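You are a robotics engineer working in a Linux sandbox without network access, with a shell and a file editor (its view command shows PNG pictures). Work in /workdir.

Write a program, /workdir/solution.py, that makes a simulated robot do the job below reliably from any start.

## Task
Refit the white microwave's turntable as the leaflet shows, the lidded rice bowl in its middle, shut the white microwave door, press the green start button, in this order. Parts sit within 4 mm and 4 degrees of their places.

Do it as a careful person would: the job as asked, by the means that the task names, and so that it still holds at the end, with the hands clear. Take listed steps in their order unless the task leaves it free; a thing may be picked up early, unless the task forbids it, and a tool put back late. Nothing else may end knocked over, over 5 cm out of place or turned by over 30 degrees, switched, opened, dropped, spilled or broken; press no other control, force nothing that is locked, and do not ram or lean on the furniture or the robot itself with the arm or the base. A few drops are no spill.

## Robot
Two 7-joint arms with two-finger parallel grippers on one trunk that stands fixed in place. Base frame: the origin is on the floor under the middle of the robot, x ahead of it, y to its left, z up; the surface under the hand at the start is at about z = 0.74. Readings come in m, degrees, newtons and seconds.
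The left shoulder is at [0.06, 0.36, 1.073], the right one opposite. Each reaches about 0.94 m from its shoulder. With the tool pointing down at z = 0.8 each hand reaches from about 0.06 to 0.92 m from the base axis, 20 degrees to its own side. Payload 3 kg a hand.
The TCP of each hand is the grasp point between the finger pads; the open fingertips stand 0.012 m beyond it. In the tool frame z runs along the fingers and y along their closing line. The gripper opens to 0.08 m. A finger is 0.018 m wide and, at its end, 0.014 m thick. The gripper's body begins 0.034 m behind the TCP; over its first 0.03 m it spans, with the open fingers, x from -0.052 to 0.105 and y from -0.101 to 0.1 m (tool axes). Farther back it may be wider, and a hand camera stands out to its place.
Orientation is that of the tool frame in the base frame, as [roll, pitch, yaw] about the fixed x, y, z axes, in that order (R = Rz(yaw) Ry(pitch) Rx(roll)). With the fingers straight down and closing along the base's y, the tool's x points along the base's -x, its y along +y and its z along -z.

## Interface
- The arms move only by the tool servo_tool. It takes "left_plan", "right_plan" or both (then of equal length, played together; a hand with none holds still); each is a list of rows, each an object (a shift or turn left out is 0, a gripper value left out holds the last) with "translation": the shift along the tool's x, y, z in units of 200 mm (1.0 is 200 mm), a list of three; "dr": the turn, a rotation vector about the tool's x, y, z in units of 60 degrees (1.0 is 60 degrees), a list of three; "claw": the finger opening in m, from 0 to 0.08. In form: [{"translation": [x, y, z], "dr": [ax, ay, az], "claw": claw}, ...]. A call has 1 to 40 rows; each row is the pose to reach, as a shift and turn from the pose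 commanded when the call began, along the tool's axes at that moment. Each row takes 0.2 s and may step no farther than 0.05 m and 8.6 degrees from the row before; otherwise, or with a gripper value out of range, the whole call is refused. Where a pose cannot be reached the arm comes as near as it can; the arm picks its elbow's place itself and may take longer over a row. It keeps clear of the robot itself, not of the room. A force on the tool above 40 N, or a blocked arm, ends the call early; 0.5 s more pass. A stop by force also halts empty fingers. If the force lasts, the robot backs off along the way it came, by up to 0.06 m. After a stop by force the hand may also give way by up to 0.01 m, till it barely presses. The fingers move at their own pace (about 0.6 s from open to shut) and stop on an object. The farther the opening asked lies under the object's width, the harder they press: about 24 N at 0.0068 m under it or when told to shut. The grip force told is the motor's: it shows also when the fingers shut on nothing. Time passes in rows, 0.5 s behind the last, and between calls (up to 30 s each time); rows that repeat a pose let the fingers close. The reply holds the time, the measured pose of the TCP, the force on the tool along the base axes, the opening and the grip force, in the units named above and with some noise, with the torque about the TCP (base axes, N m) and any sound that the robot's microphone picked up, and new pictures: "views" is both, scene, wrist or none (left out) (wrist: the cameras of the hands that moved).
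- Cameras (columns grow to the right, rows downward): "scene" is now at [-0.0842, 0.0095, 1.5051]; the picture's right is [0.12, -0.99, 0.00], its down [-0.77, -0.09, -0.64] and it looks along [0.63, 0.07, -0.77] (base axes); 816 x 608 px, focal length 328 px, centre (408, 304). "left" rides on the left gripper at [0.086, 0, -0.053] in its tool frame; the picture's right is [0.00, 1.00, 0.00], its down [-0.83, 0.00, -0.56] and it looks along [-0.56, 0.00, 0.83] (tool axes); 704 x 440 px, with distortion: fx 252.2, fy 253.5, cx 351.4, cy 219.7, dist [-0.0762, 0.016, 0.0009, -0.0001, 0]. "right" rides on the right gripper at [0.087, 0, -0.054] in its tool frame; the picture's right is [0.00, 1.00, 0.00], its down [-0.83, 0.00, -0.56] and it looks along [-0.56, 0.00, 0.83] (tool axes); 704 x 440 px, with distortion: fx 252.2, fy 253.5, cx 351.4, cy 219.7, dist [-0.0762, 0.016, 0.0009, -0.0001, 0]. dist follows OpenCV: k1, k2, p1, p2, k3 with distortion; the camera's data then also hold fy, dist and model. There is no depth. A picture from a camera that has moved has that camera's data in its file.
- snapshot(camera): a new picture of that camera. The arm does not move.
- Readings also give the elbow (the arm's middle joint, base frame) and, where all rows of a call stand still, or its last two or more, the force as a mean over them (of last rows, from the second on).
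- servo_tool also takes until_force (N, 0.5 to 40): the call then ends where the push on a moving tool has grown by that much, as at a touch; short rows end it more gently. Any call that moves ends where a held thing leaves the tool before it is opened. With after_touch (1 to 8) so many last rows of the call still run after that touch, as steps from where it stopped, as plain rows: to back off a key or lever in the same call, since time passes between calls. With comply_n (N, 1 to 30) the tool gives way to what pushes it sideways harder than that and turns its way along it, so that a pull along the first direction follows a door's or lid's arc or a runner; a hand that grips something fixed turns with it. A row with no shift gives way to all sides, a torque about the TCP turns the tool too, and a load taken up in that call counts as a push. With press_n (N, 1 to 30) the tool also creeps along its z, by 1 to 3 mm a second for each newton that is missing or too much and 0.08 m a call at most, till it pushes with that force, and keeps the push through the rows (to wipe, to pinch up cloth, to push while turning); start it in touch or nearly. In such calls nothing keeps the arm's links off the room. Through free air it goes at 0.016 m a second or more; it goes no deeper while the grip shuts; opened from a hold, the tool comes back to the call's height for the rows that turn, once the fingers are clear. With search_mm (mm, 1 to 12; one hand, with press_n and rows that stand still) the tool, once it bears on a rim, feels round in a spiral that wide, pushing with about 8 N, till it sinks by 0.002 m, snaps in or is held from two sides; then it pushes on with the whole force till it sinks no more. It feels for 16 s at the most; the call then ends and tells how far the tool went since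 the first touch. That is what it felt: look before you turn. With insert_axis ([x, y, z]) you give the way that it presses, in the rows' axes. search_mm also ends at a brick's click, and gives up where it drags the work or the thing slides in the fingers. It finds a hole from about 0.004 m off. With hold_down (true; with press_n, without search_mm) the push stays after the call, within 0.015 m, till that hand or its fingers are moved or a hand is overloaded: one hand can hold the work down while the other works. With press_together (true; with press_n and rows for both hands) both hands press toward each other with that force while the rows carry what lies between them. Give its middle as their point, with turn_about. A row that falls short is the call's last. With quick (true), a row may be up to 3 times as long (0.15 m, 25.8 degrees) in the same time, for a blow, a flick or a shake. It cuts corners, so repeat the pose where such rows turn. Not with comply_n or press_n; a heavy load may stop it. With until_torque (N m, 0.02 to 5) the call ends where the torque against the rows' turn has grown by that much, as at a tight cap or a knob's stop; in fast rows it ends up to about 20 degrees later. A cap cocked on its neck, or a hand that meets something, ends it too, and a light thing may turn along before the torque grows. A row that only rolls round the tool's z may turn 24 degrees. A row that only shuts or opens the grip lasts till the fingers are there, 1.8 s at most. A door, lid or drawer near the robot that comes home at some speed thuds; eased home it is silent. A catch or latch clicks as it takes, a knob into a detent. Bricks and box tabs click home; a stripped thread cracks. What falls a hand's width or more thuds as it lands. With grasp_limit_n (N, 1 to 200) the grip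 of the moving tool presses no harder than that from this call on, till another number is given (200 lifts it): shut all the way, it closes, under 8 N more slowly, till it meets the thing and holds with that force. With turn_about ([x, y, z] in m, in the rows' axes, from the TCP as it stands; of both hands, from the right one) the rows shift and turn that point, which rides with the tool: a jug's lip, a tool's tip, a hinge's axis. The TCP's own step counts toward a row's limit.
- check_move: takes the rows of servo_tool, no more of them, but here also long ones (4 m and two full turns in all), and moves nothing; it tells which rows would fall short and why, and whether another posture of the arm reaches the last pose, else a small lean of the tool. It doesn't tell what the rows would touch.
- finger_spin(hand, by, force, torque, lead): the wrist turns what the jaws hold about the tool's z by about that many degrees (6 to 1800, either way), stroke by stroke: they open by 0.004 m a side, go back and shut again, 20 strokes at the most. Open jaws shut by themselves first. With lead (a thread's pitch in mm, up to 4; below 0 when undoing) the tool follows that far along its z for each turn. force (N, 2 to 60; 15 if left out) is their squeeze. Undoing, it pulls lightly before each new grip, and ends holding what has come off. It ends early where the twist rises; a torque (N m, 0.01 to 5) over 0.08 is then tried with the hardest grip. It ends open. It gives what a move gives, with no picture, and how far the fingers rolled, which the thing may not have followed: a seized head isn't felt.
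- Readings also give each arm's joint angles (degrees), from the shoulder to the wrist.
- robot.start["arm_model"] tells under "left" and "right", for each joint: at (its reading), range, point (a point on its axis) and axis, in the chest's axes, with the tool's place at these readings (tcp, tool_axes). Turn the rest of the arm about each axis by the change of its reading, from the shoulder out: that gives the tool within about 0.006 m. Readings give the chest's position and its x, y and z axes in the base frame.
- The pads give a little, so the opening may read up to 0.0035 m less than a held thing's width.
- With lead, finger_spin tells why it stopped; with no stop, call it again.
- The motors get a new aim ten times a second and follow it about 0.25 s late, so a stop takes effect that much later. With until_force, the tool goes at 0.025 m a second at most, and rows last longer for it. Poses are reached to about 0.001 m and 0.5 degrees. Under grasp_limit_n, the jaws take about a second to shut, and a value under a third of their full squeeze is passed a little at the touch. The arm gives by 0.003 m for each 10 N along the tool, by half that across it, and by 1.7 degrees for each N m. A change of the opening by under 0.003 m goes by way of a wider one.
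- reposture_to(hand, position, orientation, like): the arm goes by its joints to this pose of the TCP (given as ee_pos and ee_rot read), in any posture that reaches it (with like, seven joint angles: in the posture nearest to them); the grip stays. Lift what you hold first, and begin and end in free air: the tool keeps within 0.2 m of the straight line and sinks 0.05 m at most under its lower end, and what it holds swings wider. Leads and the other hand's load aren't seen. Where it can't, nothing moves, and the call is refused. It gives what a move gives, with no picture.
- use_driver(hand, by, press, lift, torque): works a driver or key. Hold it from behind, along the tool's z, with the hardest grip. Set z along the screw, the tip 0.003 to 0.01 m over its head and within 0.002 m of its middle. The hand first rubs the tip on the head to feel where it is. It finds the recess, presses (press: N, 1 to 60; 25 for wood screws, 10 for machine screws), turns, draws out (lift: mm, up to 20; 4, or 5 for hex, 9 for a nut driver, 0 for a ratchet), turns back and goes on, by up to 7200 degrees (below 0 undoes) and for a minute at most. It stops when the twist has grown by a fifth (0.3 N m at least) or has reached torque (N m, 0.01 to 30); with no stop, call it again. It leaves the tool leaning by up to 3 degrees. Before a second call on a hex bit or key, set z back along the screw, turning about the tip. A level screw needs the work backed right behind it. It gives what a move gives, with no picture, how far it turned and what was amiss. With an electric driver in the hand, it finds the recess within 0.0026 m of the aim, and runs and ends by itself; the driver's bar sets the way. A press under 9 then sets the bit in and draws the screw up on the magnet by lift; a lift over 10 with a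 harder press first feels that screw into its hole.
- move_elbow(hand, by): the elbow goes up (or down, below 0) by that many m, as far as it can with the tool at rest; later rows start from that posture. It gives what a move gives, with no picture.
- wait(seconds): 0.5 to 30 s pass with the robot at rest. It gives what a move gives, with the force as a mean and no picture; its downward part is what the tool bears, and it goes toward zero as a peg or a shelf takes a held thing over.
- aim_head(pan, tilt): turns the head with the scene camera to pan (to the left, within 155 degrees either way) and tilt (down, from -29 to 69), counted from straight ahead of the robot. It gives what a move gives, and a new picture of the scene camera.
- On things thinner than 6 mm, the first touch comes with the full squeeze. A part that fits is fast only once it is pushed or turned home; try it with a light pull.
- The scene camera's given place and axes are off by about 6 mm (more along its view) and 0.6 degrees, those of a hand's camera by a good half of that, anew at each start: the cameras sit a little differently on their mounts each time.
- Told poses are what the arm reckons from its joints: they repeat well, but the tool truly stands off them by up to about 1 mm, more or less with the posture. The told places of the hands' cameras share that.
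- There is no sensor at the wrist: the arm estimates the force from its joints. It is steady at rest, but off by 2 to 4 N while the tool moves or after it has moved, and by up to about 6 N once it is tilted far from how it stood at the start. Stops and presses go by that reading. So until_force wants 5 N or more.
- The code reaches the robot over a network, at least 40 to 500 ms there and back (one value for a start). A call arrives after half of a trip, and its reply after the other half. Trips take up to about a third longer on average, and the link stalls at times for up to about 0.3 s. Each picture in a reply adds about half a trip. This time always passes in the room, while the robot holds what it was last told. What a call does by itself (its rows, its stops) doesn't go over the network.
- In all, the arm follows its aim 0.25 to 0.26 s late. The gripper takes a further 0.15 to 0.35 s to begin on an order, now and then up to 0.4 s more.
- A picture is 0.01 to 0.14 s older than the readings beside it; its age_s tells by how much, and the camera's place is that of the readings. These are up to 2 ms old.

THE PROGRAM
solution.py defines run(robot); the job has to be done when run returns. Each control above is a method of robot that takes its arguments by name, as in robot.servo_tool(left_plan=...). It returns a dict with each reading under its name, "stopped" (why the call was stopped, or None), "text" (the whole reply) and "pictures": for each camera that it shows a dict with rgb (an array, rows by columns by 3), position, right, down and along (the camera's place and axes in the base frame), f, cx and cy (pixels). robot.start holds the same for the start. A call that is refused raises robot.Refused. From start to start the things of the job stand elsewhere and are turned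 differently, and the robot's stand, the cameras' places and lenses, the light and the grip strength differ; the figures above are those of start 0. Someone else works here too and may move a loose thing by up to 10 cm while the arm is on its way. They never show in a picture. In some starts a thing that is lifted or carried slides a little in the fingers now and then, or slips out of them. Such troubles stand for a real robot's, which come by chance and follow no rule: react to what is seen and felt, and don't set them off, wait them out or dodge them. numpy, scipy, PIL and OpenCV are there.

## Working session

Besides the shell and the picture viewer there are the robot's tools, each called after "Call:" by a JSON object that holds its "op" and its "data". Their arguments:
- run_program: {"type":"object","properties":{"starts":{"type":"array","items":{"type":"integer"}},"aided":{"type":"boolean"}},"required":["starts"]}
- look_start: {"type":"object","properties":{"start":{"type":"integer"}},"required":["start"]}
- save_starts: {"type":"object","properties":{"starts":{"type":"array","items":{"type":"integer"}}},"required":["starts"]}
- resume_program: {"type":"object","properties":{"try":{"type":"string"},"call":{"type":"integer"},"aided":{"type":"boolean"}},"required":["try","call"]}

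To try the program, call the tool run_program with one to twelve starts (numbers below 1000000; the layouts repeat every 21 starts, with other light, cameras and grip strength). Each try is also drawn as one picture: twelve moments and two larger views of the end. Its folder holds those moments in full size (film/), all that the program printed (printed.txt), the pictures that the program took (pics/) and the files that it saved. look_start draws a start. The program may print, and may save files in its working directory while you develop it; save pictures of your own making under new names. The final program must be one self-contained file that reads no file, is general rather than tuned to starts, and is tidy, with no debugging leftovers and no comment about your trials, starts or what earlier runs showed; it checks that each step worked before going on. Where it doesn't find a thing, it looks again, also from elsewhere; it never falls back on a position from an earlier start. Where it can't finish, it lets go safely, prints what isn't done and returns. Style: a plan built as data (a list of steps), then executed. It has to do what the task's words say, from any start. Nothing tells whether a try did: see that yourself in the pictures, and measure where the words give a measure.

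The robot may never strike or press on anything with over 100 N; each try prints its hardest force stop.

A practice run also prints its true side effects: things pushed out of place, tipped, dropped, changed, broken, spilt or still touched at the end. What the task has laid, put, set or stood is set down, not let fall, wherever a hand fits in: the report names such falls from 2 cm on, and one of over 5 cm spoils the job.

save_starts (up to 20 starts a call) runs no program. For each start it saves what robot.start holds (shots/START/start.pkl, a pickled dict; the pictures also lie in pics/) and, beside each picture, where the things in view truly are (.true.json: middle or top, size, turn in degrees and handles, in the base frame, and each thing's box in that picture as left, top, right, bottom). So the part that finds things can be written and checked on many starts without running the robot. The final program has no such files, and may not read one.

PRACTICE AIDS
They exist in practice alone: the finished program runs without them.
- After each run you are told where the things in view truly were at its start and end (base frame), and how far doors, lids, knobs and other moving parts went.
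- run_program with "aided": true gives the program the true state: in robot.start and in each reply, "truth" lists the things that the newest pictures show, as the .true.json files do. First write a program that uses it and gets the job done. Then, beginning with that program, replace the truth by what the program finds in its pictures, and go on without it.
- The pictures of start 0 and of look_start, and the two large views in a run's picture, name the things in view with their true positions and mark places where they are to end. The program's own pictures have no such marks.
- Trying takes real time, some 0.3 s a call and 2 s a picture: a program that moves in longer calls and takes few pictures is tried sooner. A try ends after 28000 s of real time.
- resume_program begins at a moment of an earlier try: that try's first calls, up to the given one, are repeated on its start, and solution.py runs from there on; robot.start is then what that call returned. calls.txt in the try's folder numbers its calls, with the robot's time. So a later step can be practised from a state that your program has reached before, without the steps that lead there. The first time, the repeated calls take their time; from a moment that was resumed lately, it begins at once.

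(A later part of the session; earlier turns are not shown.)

```bash
cd /workdir; cat > dev/lastpics.py <<'EOF'
import sys,glob,os
from PIL import Image, ImageDraw, ImageOps
runs=sorted(glob.glob('/workdir/runs/'+sys.argv[1]))
W=Image.new('RGB',(4*400,3*330))
for k,r in enumerate(runs):
    fs=sorted(glob.glob(r+'/pics/*.png'),key=lambda f:int(os.path.basename(f).split('_')[0]))
    i=ImageOps.autocontrast(Image.open(fs[-2]).convert('RGB').crop((202,60,502,308)),preserve_tone=True).resize((400,330),Image.LANCZOS)
    ImageDraw.Draw(i).text((3,3),r.split('/')[-1],fill=(255,0,0)); W.paste(i,(k%4*400,k//4*330))
W.save('/tmp/last_%s.png'%sys.argv[1][:3])
EOF
python3 dev/lastpics.py '058_*'
```

```text
(no output)
```

View /tmp/last_058.png

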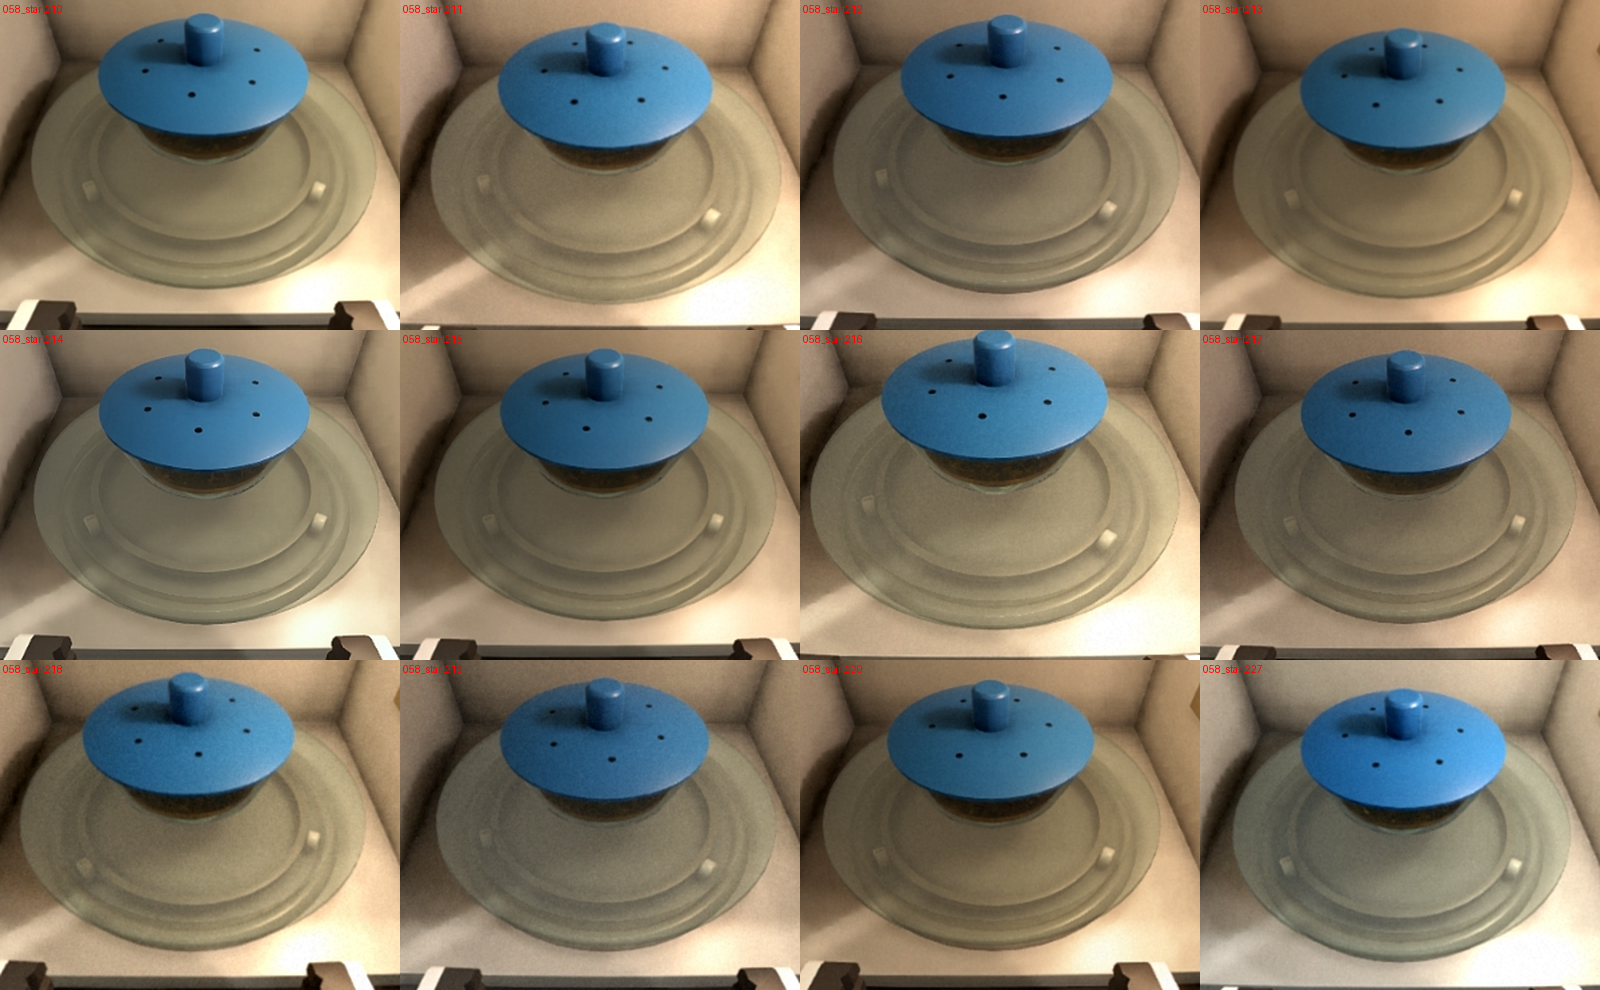

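```bash
cd /workdir; n=$(grep -n "finding things" solution.py | cut -d: -f1); echo $n; sed -n "1,440p" solution.py
```

```text
859
"""Refits the microwave's turntable, stands the lidded rice bowl on it, shuts the door and presses start.

The hand cameras find the microwave and the parts by matching their outlines to the edges in a picture.
Grips and ways are planned against a model of the room, and each part is looked at again in the fingers
and on its seat. PLAN, at the end of the file, lists the steps; each is repeated till it is seen to be done.
"""
from collections.abc import Callable
from contextlib import suppress
from dataclasses import dataclass, replace
from itertools import product

import cv2
import numpy as np
from scipy.spatial.distance import cdist
from scipy.spatial.transform import Rotation

UP = np.array([0.0, 0.0, 1.0])


# ---------------------------------------------------------------- poses

def turn(axis, degrees):
    """Rotation matrix about an axis."""
    axis = np.asarray(axis, float)
    return Rotation.from_rotvec(axis / np.linalg.norm(axis) * np.radians(degrees)).as_matrix()


def heading(degrees):
    """Level unit vector."""
    a = np.radians(degrees)
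    return np.stack([np.cos(a), np.sin(a), 0 * a], -1)


def bearing(vector):
    return np.degrees(np.arctan2(vector[1], vector[0]))


def wrap(degrees, period=360.0):
    return (degrees + period / 2) % period - period / 2


class Pose:
    """A rigid placement: position p and axes R (columns)."""

    def __init__(self, p, R=np.eye(3)):
        self.p, self.R = np.array(p, float), np.array(R, float)

    @staticmethod
    def from_axes(p, axes):
        return Pose(p, Rotation.from_matrix(np.transpose(axes)).as_matrix())

    def __mul__(self, other):
        return Pose(self.p + self.R @ other.p, self.R @ other.R)

    def __add__(self, shift):
        return Pose(self.p + shift, self.R)

    def inverse(self):
        return Pose(-self.R.T @ self.p, self.R.T)

    def apply(self, points):
        return np.asarray(points, float) @ self.R.T + self.p

    def turned(self, axis, degrees, about):
        R = turn(axis, degrees)
        return Pose(about + R @ (self.p - about), R @ self.R)

    def rotvec_to(self, other):
        return Rotation.from_matrix(self.R.T @ other.R).as_rotvec()

    def steps_to(self, other, stride, degrees):
        """Evenly spaced poses on the straight way to another pose, that one included."""
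        w = self.rotvec_to(other)
        n = int(np.ceil(max(np.linalg.norm(other.p - self.p) / stride,
                            np.degrees(np.linalg.norm(w)) / degrees, 1)))
        return [Pose(self.p + (other.p - self.p) * k / n,
                     self.R @ Rotation.from_rotvec(w * k / n).as_matrix()) for k in range(1, n + 1)]

    @property
    def yaw(self):
        return np.degrees(np.arctan2(self.R[1, 0] - self.R[0, 1], self.R[0, 0] + self.R[1, 1]))

    @property
    def heading(self):
        return bearing(self.R[:, 2])

    @property
    def dip(self):
        return self.tilt - 90

    @property
    def tilt(self):
        return np.degrees(np.arccos(np.clip(self.R[2, 2], -1, 1)))


def level(p, yaw=0.0):
    return Pose(p, turn(UP, yaw))


def tool(p, yaw, dip, roll=0.0):
    """Tool pose that points along a heading, dip degrees under level; at roll 0 the camera is on top."""
    ahead, d = heading(yaw), np.radians(dip)
    z = ahead * np.cos(d) - UP * np.sin(d)
    x = ahead * np.sin(d) + UP * np.cos(d)
    return Pose(p, np.c_[x, np.cross(z, x), z] @ turn(UP, roll))


# ---------------------------------------------------------------- the arm's shape and reach

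def ball_grid(xs, ys, zs, radius):
    return [(x, y, z, radius) for x, y, z in product(xs, ys, zs)]


HAND_BALLS = np.array(
    ball_grid((-.01, .01), np.linspace(-.09, .09, 7), (-.048,), .012)           # palm
    + ball_grid((0,), np.linspace(-.079, .079, 7), (-.066, -.092), .025)        # body
    + ball_grid((0,), (-.07, .07), (-.12,), .024)                               # plug and guiding grip
    + ball_grid((0,), (0,), (-.125, -.15, -.175), .046)                         # wrist
    + ball_grid((0,), (0,), (-.2, -.225, -.245), .049)
    + ball_grid((-.047,), (-.008, .008), (-.05,), .007)                         # block on the back
    + ball_grid((-.04,), (0,), (-.066, -.088), .017)
    + ball_grid((-.036,), (-.028, .028), (-.054, -.08), .011)
    + ball_grid((-.028,), (-.05, .05), (-.052, -.08), .011)
    + ball_grid((.103,), (-.008, .008), (-.067,), .008)                         # camera and bracket
    + ball_grid((.093,), (-.008, .008), (-.053,), .008)
    + [(.092, 0, -.066, .018), (.06, 0, -.08, .013), (0, 0, -.08, .034)])


def finger_balls(opening):
    sides = np.array([-1, 1])
    return np.array(ball_grid((0,), sides * (opening / 2 + .006), (.003,), .009)
                    + ball_grid((-.006, .006), sides * (opening / 2 + .011), (.006,), .003)
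                    + ball_grid((0,), sides * (opening / 2 + .015), (-.022,), .012))


def placed(balls, pose):
    return np.c_[pose.apply(balls[:, :3]), balls[:, 3]]


def carried(balls, p, R):
    """Balls (x, y, z, radius) of a body, at many of its placements."""
    centres = p[:, None] + balls[:, :3] @ R.transpose(0, 2, 1)
    return np.concatenate([centres, np.broadcast_to(balls[:, 3:], (len(p), len(balls), 1))], 2)


class Chain:
    """Kinematics of one arm, for many postures at once (joint angles in degrees)."""

    def __init__(self, model, chest, inward):
        self.zero = np.array(model["at"])
        self.low, self.high = np.array(model["range"]).T
        self.points = chest.apply(model["point"])
        axes = np.array(model["axis"]) @ chest.R.T
        self.axes = axes / np.linalg.norm(axes, axis=1)[:, None]
        self.skews = [np.cross(np.eye(3), a) for a in self.axes]
        self.tcp = chest * Pose.from_axes(model["tcp"], model["tool_axes"])
        self.inward = inward

    def frames(self, Q):
        """Tool positions, tool axes, joint points and joint axes."""
        angles = np.radians(Q - self.zero)[:, :, None, None]
        R, t = np.tile(np.eye(3), (len(Q), 1, 1)), np.zeros((len(Q), 3))
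        points, axes = [], []
        for i, K in enumerate(self.skews):
            points.append(R @ self.points[i] + t)
            axes.append(R @ self.axes[i])
            R = R @ (np.eye(3) + np.sin(angles[:, i]) * K + (1 - np.cos(angles[:, i])) * (K @ K))
            t = points[-1] - R @ self.points[i]
        return R @ self.tcp.p + t, R @ self.tcp.R, np.stack(points, 1), np.stack(axes, 1)

    def pose(self, q):
        p, R, _, _ = self.frames(np.array([q], float))
        return Pose(p[0], R[0])

    def approach(self, Q, goal, rounds):
        """Least-motion steps toward a pose, as the arm itself takes them; gives postures and misses."""
        for _ in range(rounds):
            p, R, points, axes = self.frames(Q)
            error = np.c_[goal.p - p, Rotation.from_matrix(goal.R @ R.transpose(0, 2, 1)).as_rotvec()]
            Jt = np.concatenate([np.cross(axes, p[:, None] - points), axes], 2)
            step = (Jt @ np.linalg.solve(Jt.transpose(0, 2, 1) @ Jt + 1e-5 * np.eye(6), error[..., None]))[..., 0]
            Q = Q + np.degrees(step / np.maximum(1, np.abs(step).max(1) / 0.4)[:, None])
        return Q, np.linalg.norm(error, axis=1)

    def slack(self, Q):
        """Degrees left to the nearest joint limit."""
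        return np.minimum(Q - self.low, self.high - Q).min(-1)

    def postures(self, goal, count=120):
        """A spread of elbow-up postures that reach a pose."""
        seeds = np.random.default_rng(0).uniform([-60, -20, -100, 50, -160, -25, -200],
                                                 [120, 90, 100, 150, 160, 70, 110], (count, 7))
        Q, miss = self.approach(seeds, goal, 25)
        Q[:, 6] = wrap(Q[:, 6] + 45) - 45
        Q = Q[(miss < 1e-3) & (self.slack(Q) > 1.5) & (np.abs(Q[:, 2]) < 125)]
        return Q[np.unique(np.round(Q / 10), axis=0, return_index=True)[1]]

    def links(self, Q):
        """Balls that cover the arm from the upper arm to the wrist."""
        _, _, points, axes = self.frames(Q)
        elbow, wrist, fore = points[:, 3], points[:, 5], axes[:, 4] * self.inward
        across, side = axes[:, 3], axes[:, 5] * self.inward
        balls = [(elbow + across * s, .065) for s in (-.05, .05)]
        balls += [((points[:, 1] + 3 * points[:, 2]) / 4, .07)]
        balls += [(wrist - fore * back + side * out, radius) for back, out, radius in (
            (.33, 0, .06), (.27, 0, .06), (.22, 0, .06), (.18, .04, .055), (.13, .075, .038),
            (.09, .085, .036), (.05, .085, .04), (0, .08, .05), (0, .04, .052), (0, -.01, .054))]
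        return np.stack([np.c_[centres, np.full(len(Q), radius)] for centres, radius in balls], 1)


# ---------------------------------------------------------------- matching outlines to pictures

def line(*corners, step=0.004):
    """An outline is an array of short segments; this one runs through the corners."""
    points = [np.array(corners[0], float)]
    for corner in corners[1:]:
        count = int(np.ceil(np.linalg.norm(corner - points[-1]) / step))
        points += list(np.linspace(points[-1], corner, count + 1)[1:])
    return np.stack([points[:-1], points[1:]], 1)


def circle(radius, z, count=48, centre=(0, 0)):
    points = radius * heading(np.linspace(0, 360, count + 1)) + (*centre, z)
    return np.stack([points[:-1], points[1:]], 1)


def threefold(outline):
    return np.concatenate([outline @ turn(UP, a).T for a in (0, 120, 240)])


def flattened(points, eye):
    """How points appear to an eye that looks at the origin."""
    rays = (points - eye) @ Rotation.align_vectors([-eye], [UP])[0].as_matrix()
    return np.float32(rays[:, :2] / rays[:, 2:])


def silhouette(profile, eye, count=120):
    """The outline of a convex turned body with these (radius, height) corners, seen from a point."""
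    points = np.concatenate([circle(radius, z, 120)[:, 0] for radius, z in profile])
    flat = flattened(points, eye)
    hull = cv2.convexHull(flat, clockwise=True, returnPoints=False).ravel()
    hull = np.append(hull, hull[0])
    run = np.append(0, np.cumsum(np.linalg.norm(np.diff(flat[hull], axis=0), axis=1)))
    even = np.stack([np.interp(np.linspace(0, run[-1], count + 1), run, axis) for axis in points[hull].T], 1)
    return np.stack([even[:-1], even[1:]], 1)


def merged(silhouettes, eye):
    """The outline round several bodies."""
    borders = [flattened(outline[:, 0], eye) for outline in silhouettes]
    return np.array([segment for outline, own in zip(silhouettes, borders)
                     for segment, point in zip(outline, flattened(outline.mean(1), eye))
                     if all(border is own or cv2.pointPolygonTest(border, point, True) < -.003 for border in borders)])


def nudged(pose, offsets):
    """Positions and axes of a pose after each offset: a shift, and a turn vector in degrees."""
    return pose.p + offsets[:, :3], Rotation.from_rotvec(offsets[:, 3:], degrees=True).as_matrix() @ pose.R


HUES = {"blue": (-1, 0, 1), "yellow": (.5, .5, -1), "green": (-1, 1, 0)}


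class View:
    """A picture with its camera's pose (x right, y down, z ahead)."""

    def __init__(self, picture, camera, screens):
        self.rgb = np.asarray(picture["rgb"], np.float32)
        self.camera, self.screens = camera, screens
        self.focal = np.float32([picture["f"], picture.get("fy", picture["f"])])
        self.centre = np.float32([picture["cx"], picture["cy"]])
        self.distortion = [float(k) for k in picture.get("dist", [0] * 5)]
        self.fields = {}

    def project(self, points):
        local = np.float32((points - self.camera.p) @ self.camera.R)
        depth = np.maximum(local[..., 2], 1e-3)
        x, y = local[..., 0] / depth, local[..., 1] / depth
        k1, k2, p1, p2, k3 = self.distortion
        r2 = np.minimum(x * x + y * y, 9)
        gain = 1 + r2 * (k1 + r2 * (k2 + r2 * k3)) + 2 * p1 * y + 2 * p2 * x
        return np.stack([x * gain + p2 * r2, y * gain + p1 * r2], -1) * self.focal + self.centre

    def visible(self, outline, pose):
        """Those segments of an outline that are in the picture and hidden by neither fingers nor furniture."""
        points = pose.apply(outline.mean(1))
        pixels = self.project(points)
        rays = points[:, None] + (self.camera.p - points)[:, None] * np.linspace(.04, .8, 30)[:, None]
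        shown = (self.screens.gap(np.pad(rays, ((0, 0), (0, 0), (0, 1)))) > 0) & (
            (pixels > 4) & (pixels < np.array(self.rgb.shape[1::-1]) - 8)).all(1)
        return outline[shown] if shown.mean() > .2 else outline

    def channel(self, tint):
        """The picture as brightness, or as how strongly each pixel leans to a colour."""
        if tint in HUES:
            leaning = self.rgb @ np.float32(HUES[tint]) / (self.rgb.max(2) + 15)
            return np.clip(leaning, min(float(np.median(leaning)), 0), .6)
        return np.sqrt(self.rgb + 8)

    def edges(self, tint, blur):
        """Per pixel: the edge's strength (0 to 1) as a vector at twice its angle, and the gradient."""
        if (tint, blur) not in self.fields:
            gx, gy = gradients(self.channel(tint), blur)
            doubled = np.dstack([(gy * gy - gx * gx).sum(2), (-2 * gx * gy).sum(2)])
            size = np.sqrt(np.linalg.norm(doubled, axis=2, keepdims=True)) + 1e-6
            doubled /= size * (size + (.03 / blur if tint in HUES else 2 * np.median(size)))
            if tint == "glass":
                gx, gy = gradients(self.rgb @ np.float32((-.7, 1, -.3)) / (self.rgb.max(2) + 15), 2.5)
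            self.fields[tint, blur] = np.dstack([doubled, gx.sum(2), gy.sum(2)])
        return self.fields[tint, blur]

    def trace(self, segments):
        """Middles and unit directions of segments in the picture."""
        ends = self.project(segments)
        along = ends[..., 1, :] - ends[..., 0, :]
        return ends.mean(-2), along / (np.linalg.norm(along, axis=-1, keepdims=True) + 1e-9)

    def support(self, pixels, along, tint, blur):
        """How well the picture's edges run in these directions, from -1 to 1; a tint must be on their left."""
        field = sample(self.edges(tint, blur), pixels)
        u, v = along[..., 0], along[..., 1]
        match = field[..., 0] * (u * u - v * v) + field[..., 1] * 2 * u * v
        return match * np.where(field[..., 2] * v > field[..., 3] * u, 1, .35) if tint else match

    def scores(self, outline, pose, offsets, tint=None, blur=1.0):
        """Mean support of an outline at each offset from a pose."""
        means = []
        for first in range(0, len(offsets), 2000):
            p, R = nudged(pose, offsets[first:first + 2000])
            points = p[:, None] + outline.reshape(-1, 3) @ R.transpose(0, 2, 1)
            means.append(self.support(*self.trace(points.reshape(len(p), -1, 2, 3)), tint, blur).mean(1))
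        return np.concatenate(means)

    def pulls(self, outline, pose, spread, reach, tint):
        """Per segment: pixels to the edge nearby, that edge's strength, and pixels moved by each spread."""
        pixels, along = self.trace(pose.apply(outline))
        normal = along[:, ::-1] * (1, -1)
        steps = np.linspace(-reach, reach, 41)
        probes = pixels[:, None] + steps[:, None] * normal[:, None]
        strength = np.maximum(self.support(probes, along[:, None], tint, 1.0), 1e-3)
        strength = strength / (1 - .9 * strength)
        peak = steps[np.argmax(strength / (1 + (steps / reach) ** 2), 1)]
        weights = strength ** 3 * (np.abs(steps - peak[:, None]) < 1.2)
        p, R = nudged(pose, np.diag(spread) / 10)
        moved = np.array([self.trace(Pose(*nudge).apply(outline))[0] for nudge in zip(p, R)])
        return (weights @ steps / weights.sum(1), np.minimum(strength.max(1), 1),
                ((moved - pixels) * normal).sum(2).T * 10)


def gradients(image, blur):
    smooth = cv2.GaussianBlur(image, (0, 0), blur)
    return [np.atleast_3d(cv2.Scharr(smooth, -1, i, 1 - i)) / 32 for i in (1, 0)]


def sample(image, pixels):
    return cv2.remap(image, np.float32(pixels), None, cv2.INTER_LINEAR)


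def settle(view, outline, pose, spread, tint=None, reaches=(5, 4, 3, 2.5, 2, 2)):
    """Draws an outline onto the edges near it, as far as the spread (m, degrees) makes likely."""
    spread, x, fitted = np.array(spread, float), np.zeros(6), pose
    for reach in reaches:
        gaps, strength, J = view.pulls(outline, fitted, spread, reach, tint)
        step = np.zeros(6)
        for _ in range(4):
            weights = strength ** 2 / (1 + ((gaps - J @ step) / (reach / 4)) ** 2)
            step = np.linalg.solve(J.T * weights @ J + np.eye(6), J.T * weights @ gaps - x)
        x = x + step
        p, R = nudged(pose, np.array([x * spread]))
        fitted = Pose(p[0], R[0])
    return fitted, view.scores(outline, fitted, np.zeros((1, 6)), tint)[0]


def matches(view, outline, pose, offsets, spread, tint=None, blur=1.5, tries=4):
    """Settles an outline from the most promising offsets; yields poses with their scores."""
    scores = view.scores(outline, pose, offsets, tint, blur)
    for _ in range(tries):
        best = offsets[[np.argmax(scores)]]
        p, R = nudged(pose, best)
        yield settle(view, outline, Pose(p[0], R[0]), spread, tint, (3, 2.5, 2, 2, 2))
        scores[(np.abs(offsets - best) <= spread).all(1)] = -1


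def best_of(fits):
    return max(fits, key=lambda fit: fit[1])


def search(*arguments, **options):
    return best_of(matches(*arguments, **options))


def grid(**spans):
    """Offsets on a grid; each of x, y, z, roll, pitch, yaw may be given as (half range, step)."""
    axes = [spans.get(name, (0, 1)) for name in ("x", "y", "z", "roll", "pitch", "yaw")]
    values = [np.arange(-round(half / step), round(half / step) + 1) * step for half, step in axes]
    return np.stack(np.meshgrid(*values), -1).reshape(-1, 6).astype(float)


# ---------------------------------------------------------------- the things of the job
# The room's frame has its origin on the ground under the drive shaft, with x into the cavity.
# A part's frame has its origin in the middle of its underside, with x along a lobe or a wheel.

COUNTER, FLOOR, CEILING = .74, .782, 1.0
FRONT, PANEL, COUNTER_EDGE, COUNTER_SIDE = -.131, -.163, -.385, -.33
START_BUTTON = np.array([-.169, -.245, .812])
HINGE = np.array([-.161, .168, .89])

FURNITURE = np.array([
    [(FRONT, -.28, .76), (.16, .168, FLOOR)],       # cavity floor
    [(FRONT, -.28, CEILING), (.16, .168, 1.02)],    # roof
    [(FRONT, .151, .76), (.16, .168, 1.02)],        # left wall
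    [(FRONT, -.28, .76), (.16, -.151, 1.02)],       # right wall
    [(.135, -.28, .76), (.16, .168, 1.02)],         # back wall
    [(PANEL, -.28, .76), (0, -.169, 1.02)],         # panel
    [(-.17, -.263, .8), (0, -.185, .824)],          # buttons
    [(-.183, -.247, .866), (0, -.199, .914)],       # dial
    [(-.11, -.3, 1.02), (.15, .17, 1.29)],          # leaflet
    [(-.42, -.8, 0), (.5, -.602, 3)],               # side wall of the room
    [(-.4, .23, 0), (.5, 2, .93)],                  # sink unit
    [(COUNTER_EDGE, COUNTER_SIDE, 0), (.5, .23, COUNTER)],
    [(-.275, -.6, 0), (.5, 0, COUNTER)]])
OPEN_DOOR = np.array([[(-.498, .136, .76), (-.161, .168, 1.02)], [(-.48, .136, .79), (-.452, .213, .99)]])
SHUT_DOOR = np.array([[(-.163, -.169, .76), (FRONT, .168, 1.02)], [(-.208, -.151, .79), (FRONT, -.123, .99)]])


def inside(place):
    return place.p[0] > FRONT and abs(place.p[1]) < .15 and place.p[2] > .77


def upright(x, ys, zs, step=.01):
    """Outline of a rectangle that faces the robot."""
    return line(*[(x, ys[i], zs[k]) for i, k in ((0, 0), (0, 1), (1, 1), (1, 0), (0, 0))], step=step)


PANEL_OUTLINE = upright(PANEL, (-.1795, -.268), (.7735, 1.005))
MOUTH_OUTLINE = upright(FRONT, (-.151, .147), (.785, CEILING), .015)
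MICROWAVE_OUTLINE = np.concatenate([PANEL_OUTLINE, MOUTH_OUTLINE])
BUTTON_OUTLINE = upright(START_BUTTON[0], (-.229, -.261), (.824, .802), .002)
SHAFT_TOP = np.array([0, 0, .788])
FAR_WHEEL = np.array([.075, 0, .796])
```

```bash
cd /workdir; n=$(grep -n "finding things" solution.py | cut -d: -f1); m=$(grep -n "^PARTS = " solution.py | cut -d: -f1); sed -n "$m,${n}p" solution.py
```

```text
PARTS = (COUPLER, RING, PLATE, BOWL, LID)


# ---------------------------------------------------------------- moving the robot

PARKED = np.array([0.0, -50, 0, 125, 0, 105, 90])
ROOMY = .012


class Trouble(Exception):
    """A step did not work out."""


class Obstacles:
    """Boxes, upright posts (x, y, top, radius) and balls to keep clear of."""

    def __init__(self, boxes, posts, balls):
        self.boxes, self.posts, self.balls = np.float32(boxes), posts, balls

    def gap(self, balls):
        """Least clearance of each set of balls."""
        centres = np.float32(balls[..., :3]).reshape(-1, 3)
        x, y, z = (np.maximum(self.boxes[:, 0, i, None] - c, c - self.boxes[:, 1, i, None])
                   for i, c in enumerate(centres.T))
        gaps = [outside(x, y, z),
                outside(cdist(self.posts[:, :2], centres[:, :2]) - self.posts[:, 3:],
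                        centres[:, 2] - self.posts[:, 2:3]),
                cdist(self.balls[:, :3], centres) - self.balls[:, 3:]]
        return (np.concatenate(gaps).min(0).reshape(balls.shape[:-1]) - balls[..., 3]).min(-1)

    def gap_along(self, balls, poses):
        """Least clearance of a body over some placements."""
        return self.gap(carried(balls, np.array([k.p for k in poses]), np.array([k.R for k in poses]))).min()


def outside(*excesses):
    """Signed distance to a solid, from how far a point lies beyond it along each of its axes."""
    return np.sqrt(sum(np.maximum(e, 0) ** 2 for e in excesses)) + np.minimum(np.max(excesses, 0), 0)


def dense(way, stride=.02, degrees=6):
    return [way[0]] + [pose for a, b in zip(way, way[1:]) for pose in a.steps_to(b, stride, degrees)]


class Cell:
    """The robot, and what it knows of the room."""

    def __init__(self, robot):
        self.robot = robot
        self.readings = dict(robot.start)
        self.places = {}
        self.sounds = []
        self.failures = []      # trips of the present step that found no way through
        self.corrections = 0    # how often its part was taken up again in the cavity
        self.upturned = False   # whether the coupler was last seen with its bore up
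        self.unsettled = False  # whether the part that went in last has since been seen out of place
        self.door = OPEN_DOOR
        self.left, self.right = self.arms = Arm(self, "left"), Arm(self, "right")
        self.stand_at(Pose((0, 0, 0)))

    def stand_at(self, base):
        """Sets where the robot's base is in the room's frame."""
        self.base = base
        chest = base * Pose.from_axes(self.readings["chest position"], self.readings["chest axes"])
        for arm, inward in zip(self.arms, (-1, 1)):
            arm.chain = Chain(self.readings["arm_model"][arm.name], chest, inward)
        self.posts = np.array([(*(arm.chain.points[1] + UP * .06), .1) for arm in self.arms]
                              + [(*base.apply((-.14, 0, 1.6)), .03), (*base.apply((-2, 0, .74)), 2.19)])

    def call(self, control, **arguments):
        try:
            reply = getattr(self.robot, control)(**arguments)
        except self.robot.Refused as refusal:
            raise Trouble(f"{control} was refused: {refusal}") from None
        self.readings.update(reply)
        self.sounds.append(reply.get("heard") or "")
        return reply

    def heard(self, sound):
        return any(sound in noise for noise in self.sounds)

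    def seat_of(self, part):
        """Where a part belongs; the bowl and the lid follow what they stand on."""
        support, share = {BOWL: (PLATE, .5), LID: (BOWL, 1)}.get(part, (None, 0))
        return np.append(self.places[support].p[:2] * share if support else (0, 0), part.seat)

    def seated(self, part, within):
        place = self.places[part]
        offset = place.p - self.seat_of(part)
        return np.linalg.norm(offset) < within and offset[2] < .003 and place.tilt < part.least_tilt

    def obstacles(self, without=(), balls=np.empty((0, 4))):
        parts = [placed(part.balls, place) for part, place in self.places.items() if part not in without]
        return Obstacles(np.concatenate([FURNITURE, self.door]), self.posts, np.concatenate([balls, *parts]))


class Arm:
    JOINT_WEIGHTS = np.array([1, 1, .8, .8, .5, .4, .25])

    def __init__(self, cell, name):
        self.cell, self.name = cell, name
        self.chain = None
        self.mount_error = Pose((0, 0, 0))
        self.load = None        # the part in the fingers
        self.hold = None        # and its pose in the tool frame
        self.trail = []         # the tool's ways, and the postures left, since it took the part up

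    def read(self, key):
        return np.array(self.cell.readings[f"{self.name}_{key}"], float)

    @property
    def pose(self):
        R = Rotation.from_euler("xyz", self.read("ee_rot"), degrees=True).as_matrix()
        return self.cell.base * Pose(self.read("ee_pos"), R)

    @property
    def posture(self):
        return self.read("joint angles")

    @property
    def opening(self):
        return float(self.read("opening"))

    @property
    def other(self):
        return self.cell.left if self is self.cell.right else self.cell.right

    def look(self):
        picture = self.cell.call("snapshot", camera=self.name)["pictures"][self.name]
        told = Pose.from_axes(picture["position"], [picture[axis] for axis in ("right", "down", "along")])
        fingers = placed(finger_balls(self.opening + .01) + (0, 0, 0, .002), self.pose)
        return View(picture, self.pose * self.mount_error * self.pose.inverse() * self.cell.base * told,
                    self.cell.obstacles(PARTS, fingers))

    # -- moves of the tool

    def servo(self, poses, claws=None, **options):
        """Plays one row per pose; gives the reason for a stop, if any."""
        origin = self.pose
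        for first in range(0, len(poses), 40):
            rows = [{"translation": (origin.inverse().apply(pose.p) / .2).tolist(),
                     "dr": (np.degrees(origin.rotvec_to(pose)) / 60).tolist()} for pose in poses[first:first + 40]]
            if claws is not None:
                for row, claw in zip(rows, np.broadcast_to(claws, len(poses))[first:]):
                    row["claw"] = float(np.clip(claw, 0, .08))
            stopped = self.cell.call("servo_tool", **{f"{self.name}_plan": rows}, **options)["stopped"]
            if stopped:
                return stopped
            origin = poses[first + len(rows) - 1]
        return None

    def move(self, *goals, stride=.03, degrees=7, claw=None, **options):
        """Goes through free air on straight lines."""
        way = dense([self.pose, *goals], stride, degrees)
        stopped = self.servo(way[1:] + way[-1:], claw, **options)
        self.trail.append(way[:np.argmin([np.linalg.norm(pose.p - self.pose.p) for pose in way]) + 1])
        if stopped or np.linalg.norm(self.pose.p - goals[-1].p) > .012:
            raise Trouble(f"the {self.name} arm did not get through: {stopped or 'out of reach'}")

    def touch(self, goal, force=6, stride=.003):
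        """Creeps toward a pose; tells whether it met something."""
        return bool(self.servo(self.pose.steps_to(goal, stride, 2), until_force=force))

    def grip(self, opening, force=200):
        self.servo([self.pose] * 3, opening, grasp_limit_n=force)

    def retrace(self):
        """Takes its load back by the way it came, till that bears again."""
        for number, stretch in reversed(list(enumerate(self.trail))):
            if not isinstance(stretch, list):
                self.travel(stretch)
            elif number:
                self.servo(dense([self.pose, *stretch[::-1]], .03, 7))
            else:
                self.servo(dense([self.pose, *stretch[::-1]], .004, 2), until_force=12)

    # -- planning

    def obstacles(self, without=()):
        other = self.other
        return self.cell.obstacles((*without, self.load), other.balls(other.posture[None])[0])

    def hand_balls(self):
        """Balls that cover the hand and its load, in the tool frame."""
        load = [placed(self.load.balls, self.hold)] if self.load else []
        return np.concatenate([HAND_BALLS, finger_balls(self.opening), *load])

    def balls(self, Q):
        return np.concatenate([self.chain.links(Q), carried(self.hand_balls(), *self.chain.frames(Q)[:2])], 1)

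    def follow(self, Q, way, obstacles):
        """Runs postures along a way; gives those that get through and the least room each had."""
        room = np.full(len(Q), np.inf)
        for pose in dense(way):
            if len(Q):
                Q, miss = self.chain.approach(Q, pose, 2)
                room = np.min([room, obstacles.gap(self.chain.links(Q)), .0013 * (self.chain.slack(Q) + 1)], 0)
                alive = (room > 0) & (miss < .03)
                Q, room = Q[alive], room[alive]
        return Q, room

    def plan(self, way, obstacles):
        """The least room that the arm has on a way, and the posture to begin it in."""
        Q, room = self.follow(self.chain.postures(way[-1]), way[::-1], obstacles)
        if not len(Q):
            return 0.0, None
        best = np.argmax(np.minimum(room, .025) - 2e-5 * np.abs(Q - self.posture) @ self.JOINT_WEIGHTS)
        return room[best], Q[best]

    def route(self, goal, stride):
        """Postures that lead to another one, clear of the room (two random trees, then shortcuts)."""
        obstacles, ends = self.obstacles(), np.array([self.posture, goal])
        end_gaps = obstacles.gap(self.balls(ends)) - .003

        def length(change):
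            return np.linalg.norm(change * self.JOINT_WEIGHTS, axis=-1)

        def advance(a, b):
            Q = np.linspace(a, b, int(length(a - b) / 2.5) + 2)
            needed = np.minimum(.03, (end_gaps + .0006 * length(Q[:, None] - ends)).min(1))
            free = obstacles.gap(self.balls(Q)) > needed
            return (b, True) if free.all() else (Q[max(np.argmin(free) - 1, 0)], False)

        random = np.random.default_rng(stride)
        trees = [[[ends[0]]], [[ends[1]]]]
        joined = advance(*ends)[1]
        for k in range(500):
            if joined:
                break
            aim = ends[0] + (ends[1] - ends[0]) * random.random() + (0, -20, 0, 0, 0, 15, 0)
            aim = np.clip(aim + random.normal(size=7) * min(15 + k / 5, 50), self.chain.low + 4, self.chain.high - 4)
            for tree in (trees[k % 2], trees[1 - k % 2]):
                branch = min(tree, key=lambda branch: length(branch[-1] - aim))
                aim, joined = advance(branch[-1], aim)
                tree.append(branch + [aim])
        if not joined:
            raise Trouble(f"the {self.name} arm found no free way")
        way = trees[0][-1] + trees[1][-1][::-1]
        way = way[:1] + [q for a, b in zip(way, way[1:]) for q in np.linspace(a, b, 5)[1:]]
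        stops, i = [], 0
        while i < len(way) - 1:
            k = next(k for k in range(len(way) - 1, i, -1) if k == i + 1 or advance(way[i], way[k])[1])
            stops += list(np.linspace(way[i], way[k], int(length(way[i] - way[k]) / stride) + 2)[1:])
            i = k
        return stops

    def travel(self, goal):
        """Goes by the joints to a posture."""
        self.trail.append(self.posture)
        for stride in (55, 35, 70, 22, 45, 28):
            for q in self.route(goal, stride):
                pose = self.cell.base.inverse() * self.chain.pose(q)
                angles = Rotation.from_matrix(pose.R).as_euler("xyz", degrees=True)
                try:
                    reply = self.cell.call("reposture_to", hand=self.name, position=pose.p.tolist(),
                                           orientation=angles.tolist(), like=q.tolist())
                except Trouble:
                    break
                if reply["stopped"]:
                    raise Trouble(f"the {self.name} arm did not get through: {reply['stopped']}")
                if np.abs(self.posture - q).max() > 20:
                    break
            else:
                return
        raise Trouble(f"the {self.name} arm could not take up its posture")

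    def openings_near(self, pose):
        """Poses in open air that the hand reaches from a pose on a straight line, the best first."""
        shifts = np.array(list(product(np.arange(0, -.3, -.04), (0, -.04, .04), (0, .02, .05, .09, .14))))
        p = (pose.p + np.linspace(0, 1, 9)[:, None, None] * shifts).reshape(-1, 3)
        gaps = self.obstacles().gap(carried(self.hand_balls(), p, pose.R[None])).reshape(9, -1)
        merit = np.minimum(gaps[-1], .04) - .05 * np.linalg.norm(shifts, axis=1)
        free = gaps.min(0) > min(gaps[0, 0] - .001, .008)
        return [pose + shift for shift in shifts[free][np.argsort(-merit[free])][:25:5]]

    def way_out(self):
        exits = (pose for pose in self.openings_near(self.pose) if self.glides([pose], [], self.obstacles(), 0))
        return next(exits, self.pose)

    def go(self, *way, without=()):
        """Goes to the first pose of a way, in a posture in which the arm can follow the rest."""
        obstacles = self.obstacles(without)
        if self.glides(way[:1], way[1:], obstacles, ROOMY):
            return self.move(way[0])
        room, posture, entry = 0, None, None
        for pose, wanted in (*product(self.openings_near(way[0]), [ROOMY]), (way[0], .003)):
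            if room < wanted and (planned := self.plan([pose, *way], obstacles))[0] > room:
                (room, posture), entry = planned, pose
        if posture is None:
            raise Trouble(f"the {self.name} arm has no room for its move")
        enough = min(.7 * room, ROOMY)
        if self.glides(way[:1], way[1:], obstacles, enough):
            return self.move(way[0])
        leave = self.way_out()
        for rise in (0, .04, .08):
            lead = [leave, leave + UP * rise, entry + UP * rise, entry, way[0]]
            if self.glides(lead, way[1:], obstacles, enough):
                return self.move(*lead)
        self.move(leave)
        self.travel(posture)
        self.move(way[0])

    def glides(self, lead, rest, obstacles, enough):
        """Whether straight moves through some poses are free, and leave the arm enough room for the rest."""
        here, hand, around = self.pose, self.hand_balls(), self.obstacles()
        needed = min(around.gap_along(hand, [here, lead[-1]]) - .002, .015)
        if around.gap_along(hand, dense([here, *lead])) < needed:
            return False
        Q, _ = self.follow(self.posture[None], dense([here, *lead])[1:], around)
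        return (self.follow(Q, [lead[-1], *rest], obstacles)[1] > enough).any()

    def park(self):
        if np.abs(self.posture - PARKED).max() > 8:
            self.move(self.way_out())
            self.travel(PARKED)


def roomiest(cell, ways):
    """Takes an arm, its fingers shut, to the beginning of the first way that it has room for."""
    for enough in (ROOMY, 0):
        for way, arm in product(ways, cell.arms[::-1]):
            if arm.plan(way, cell.obstacles())[0] > enough:
                arm.other.park()
                arm.grip(0)
                arm.go(*way)
                cell.sounds.clear()
                return arm, way
    raise Trouble("neither arm has room for the move")


# ---------------------------------------------------------------- finding things
```

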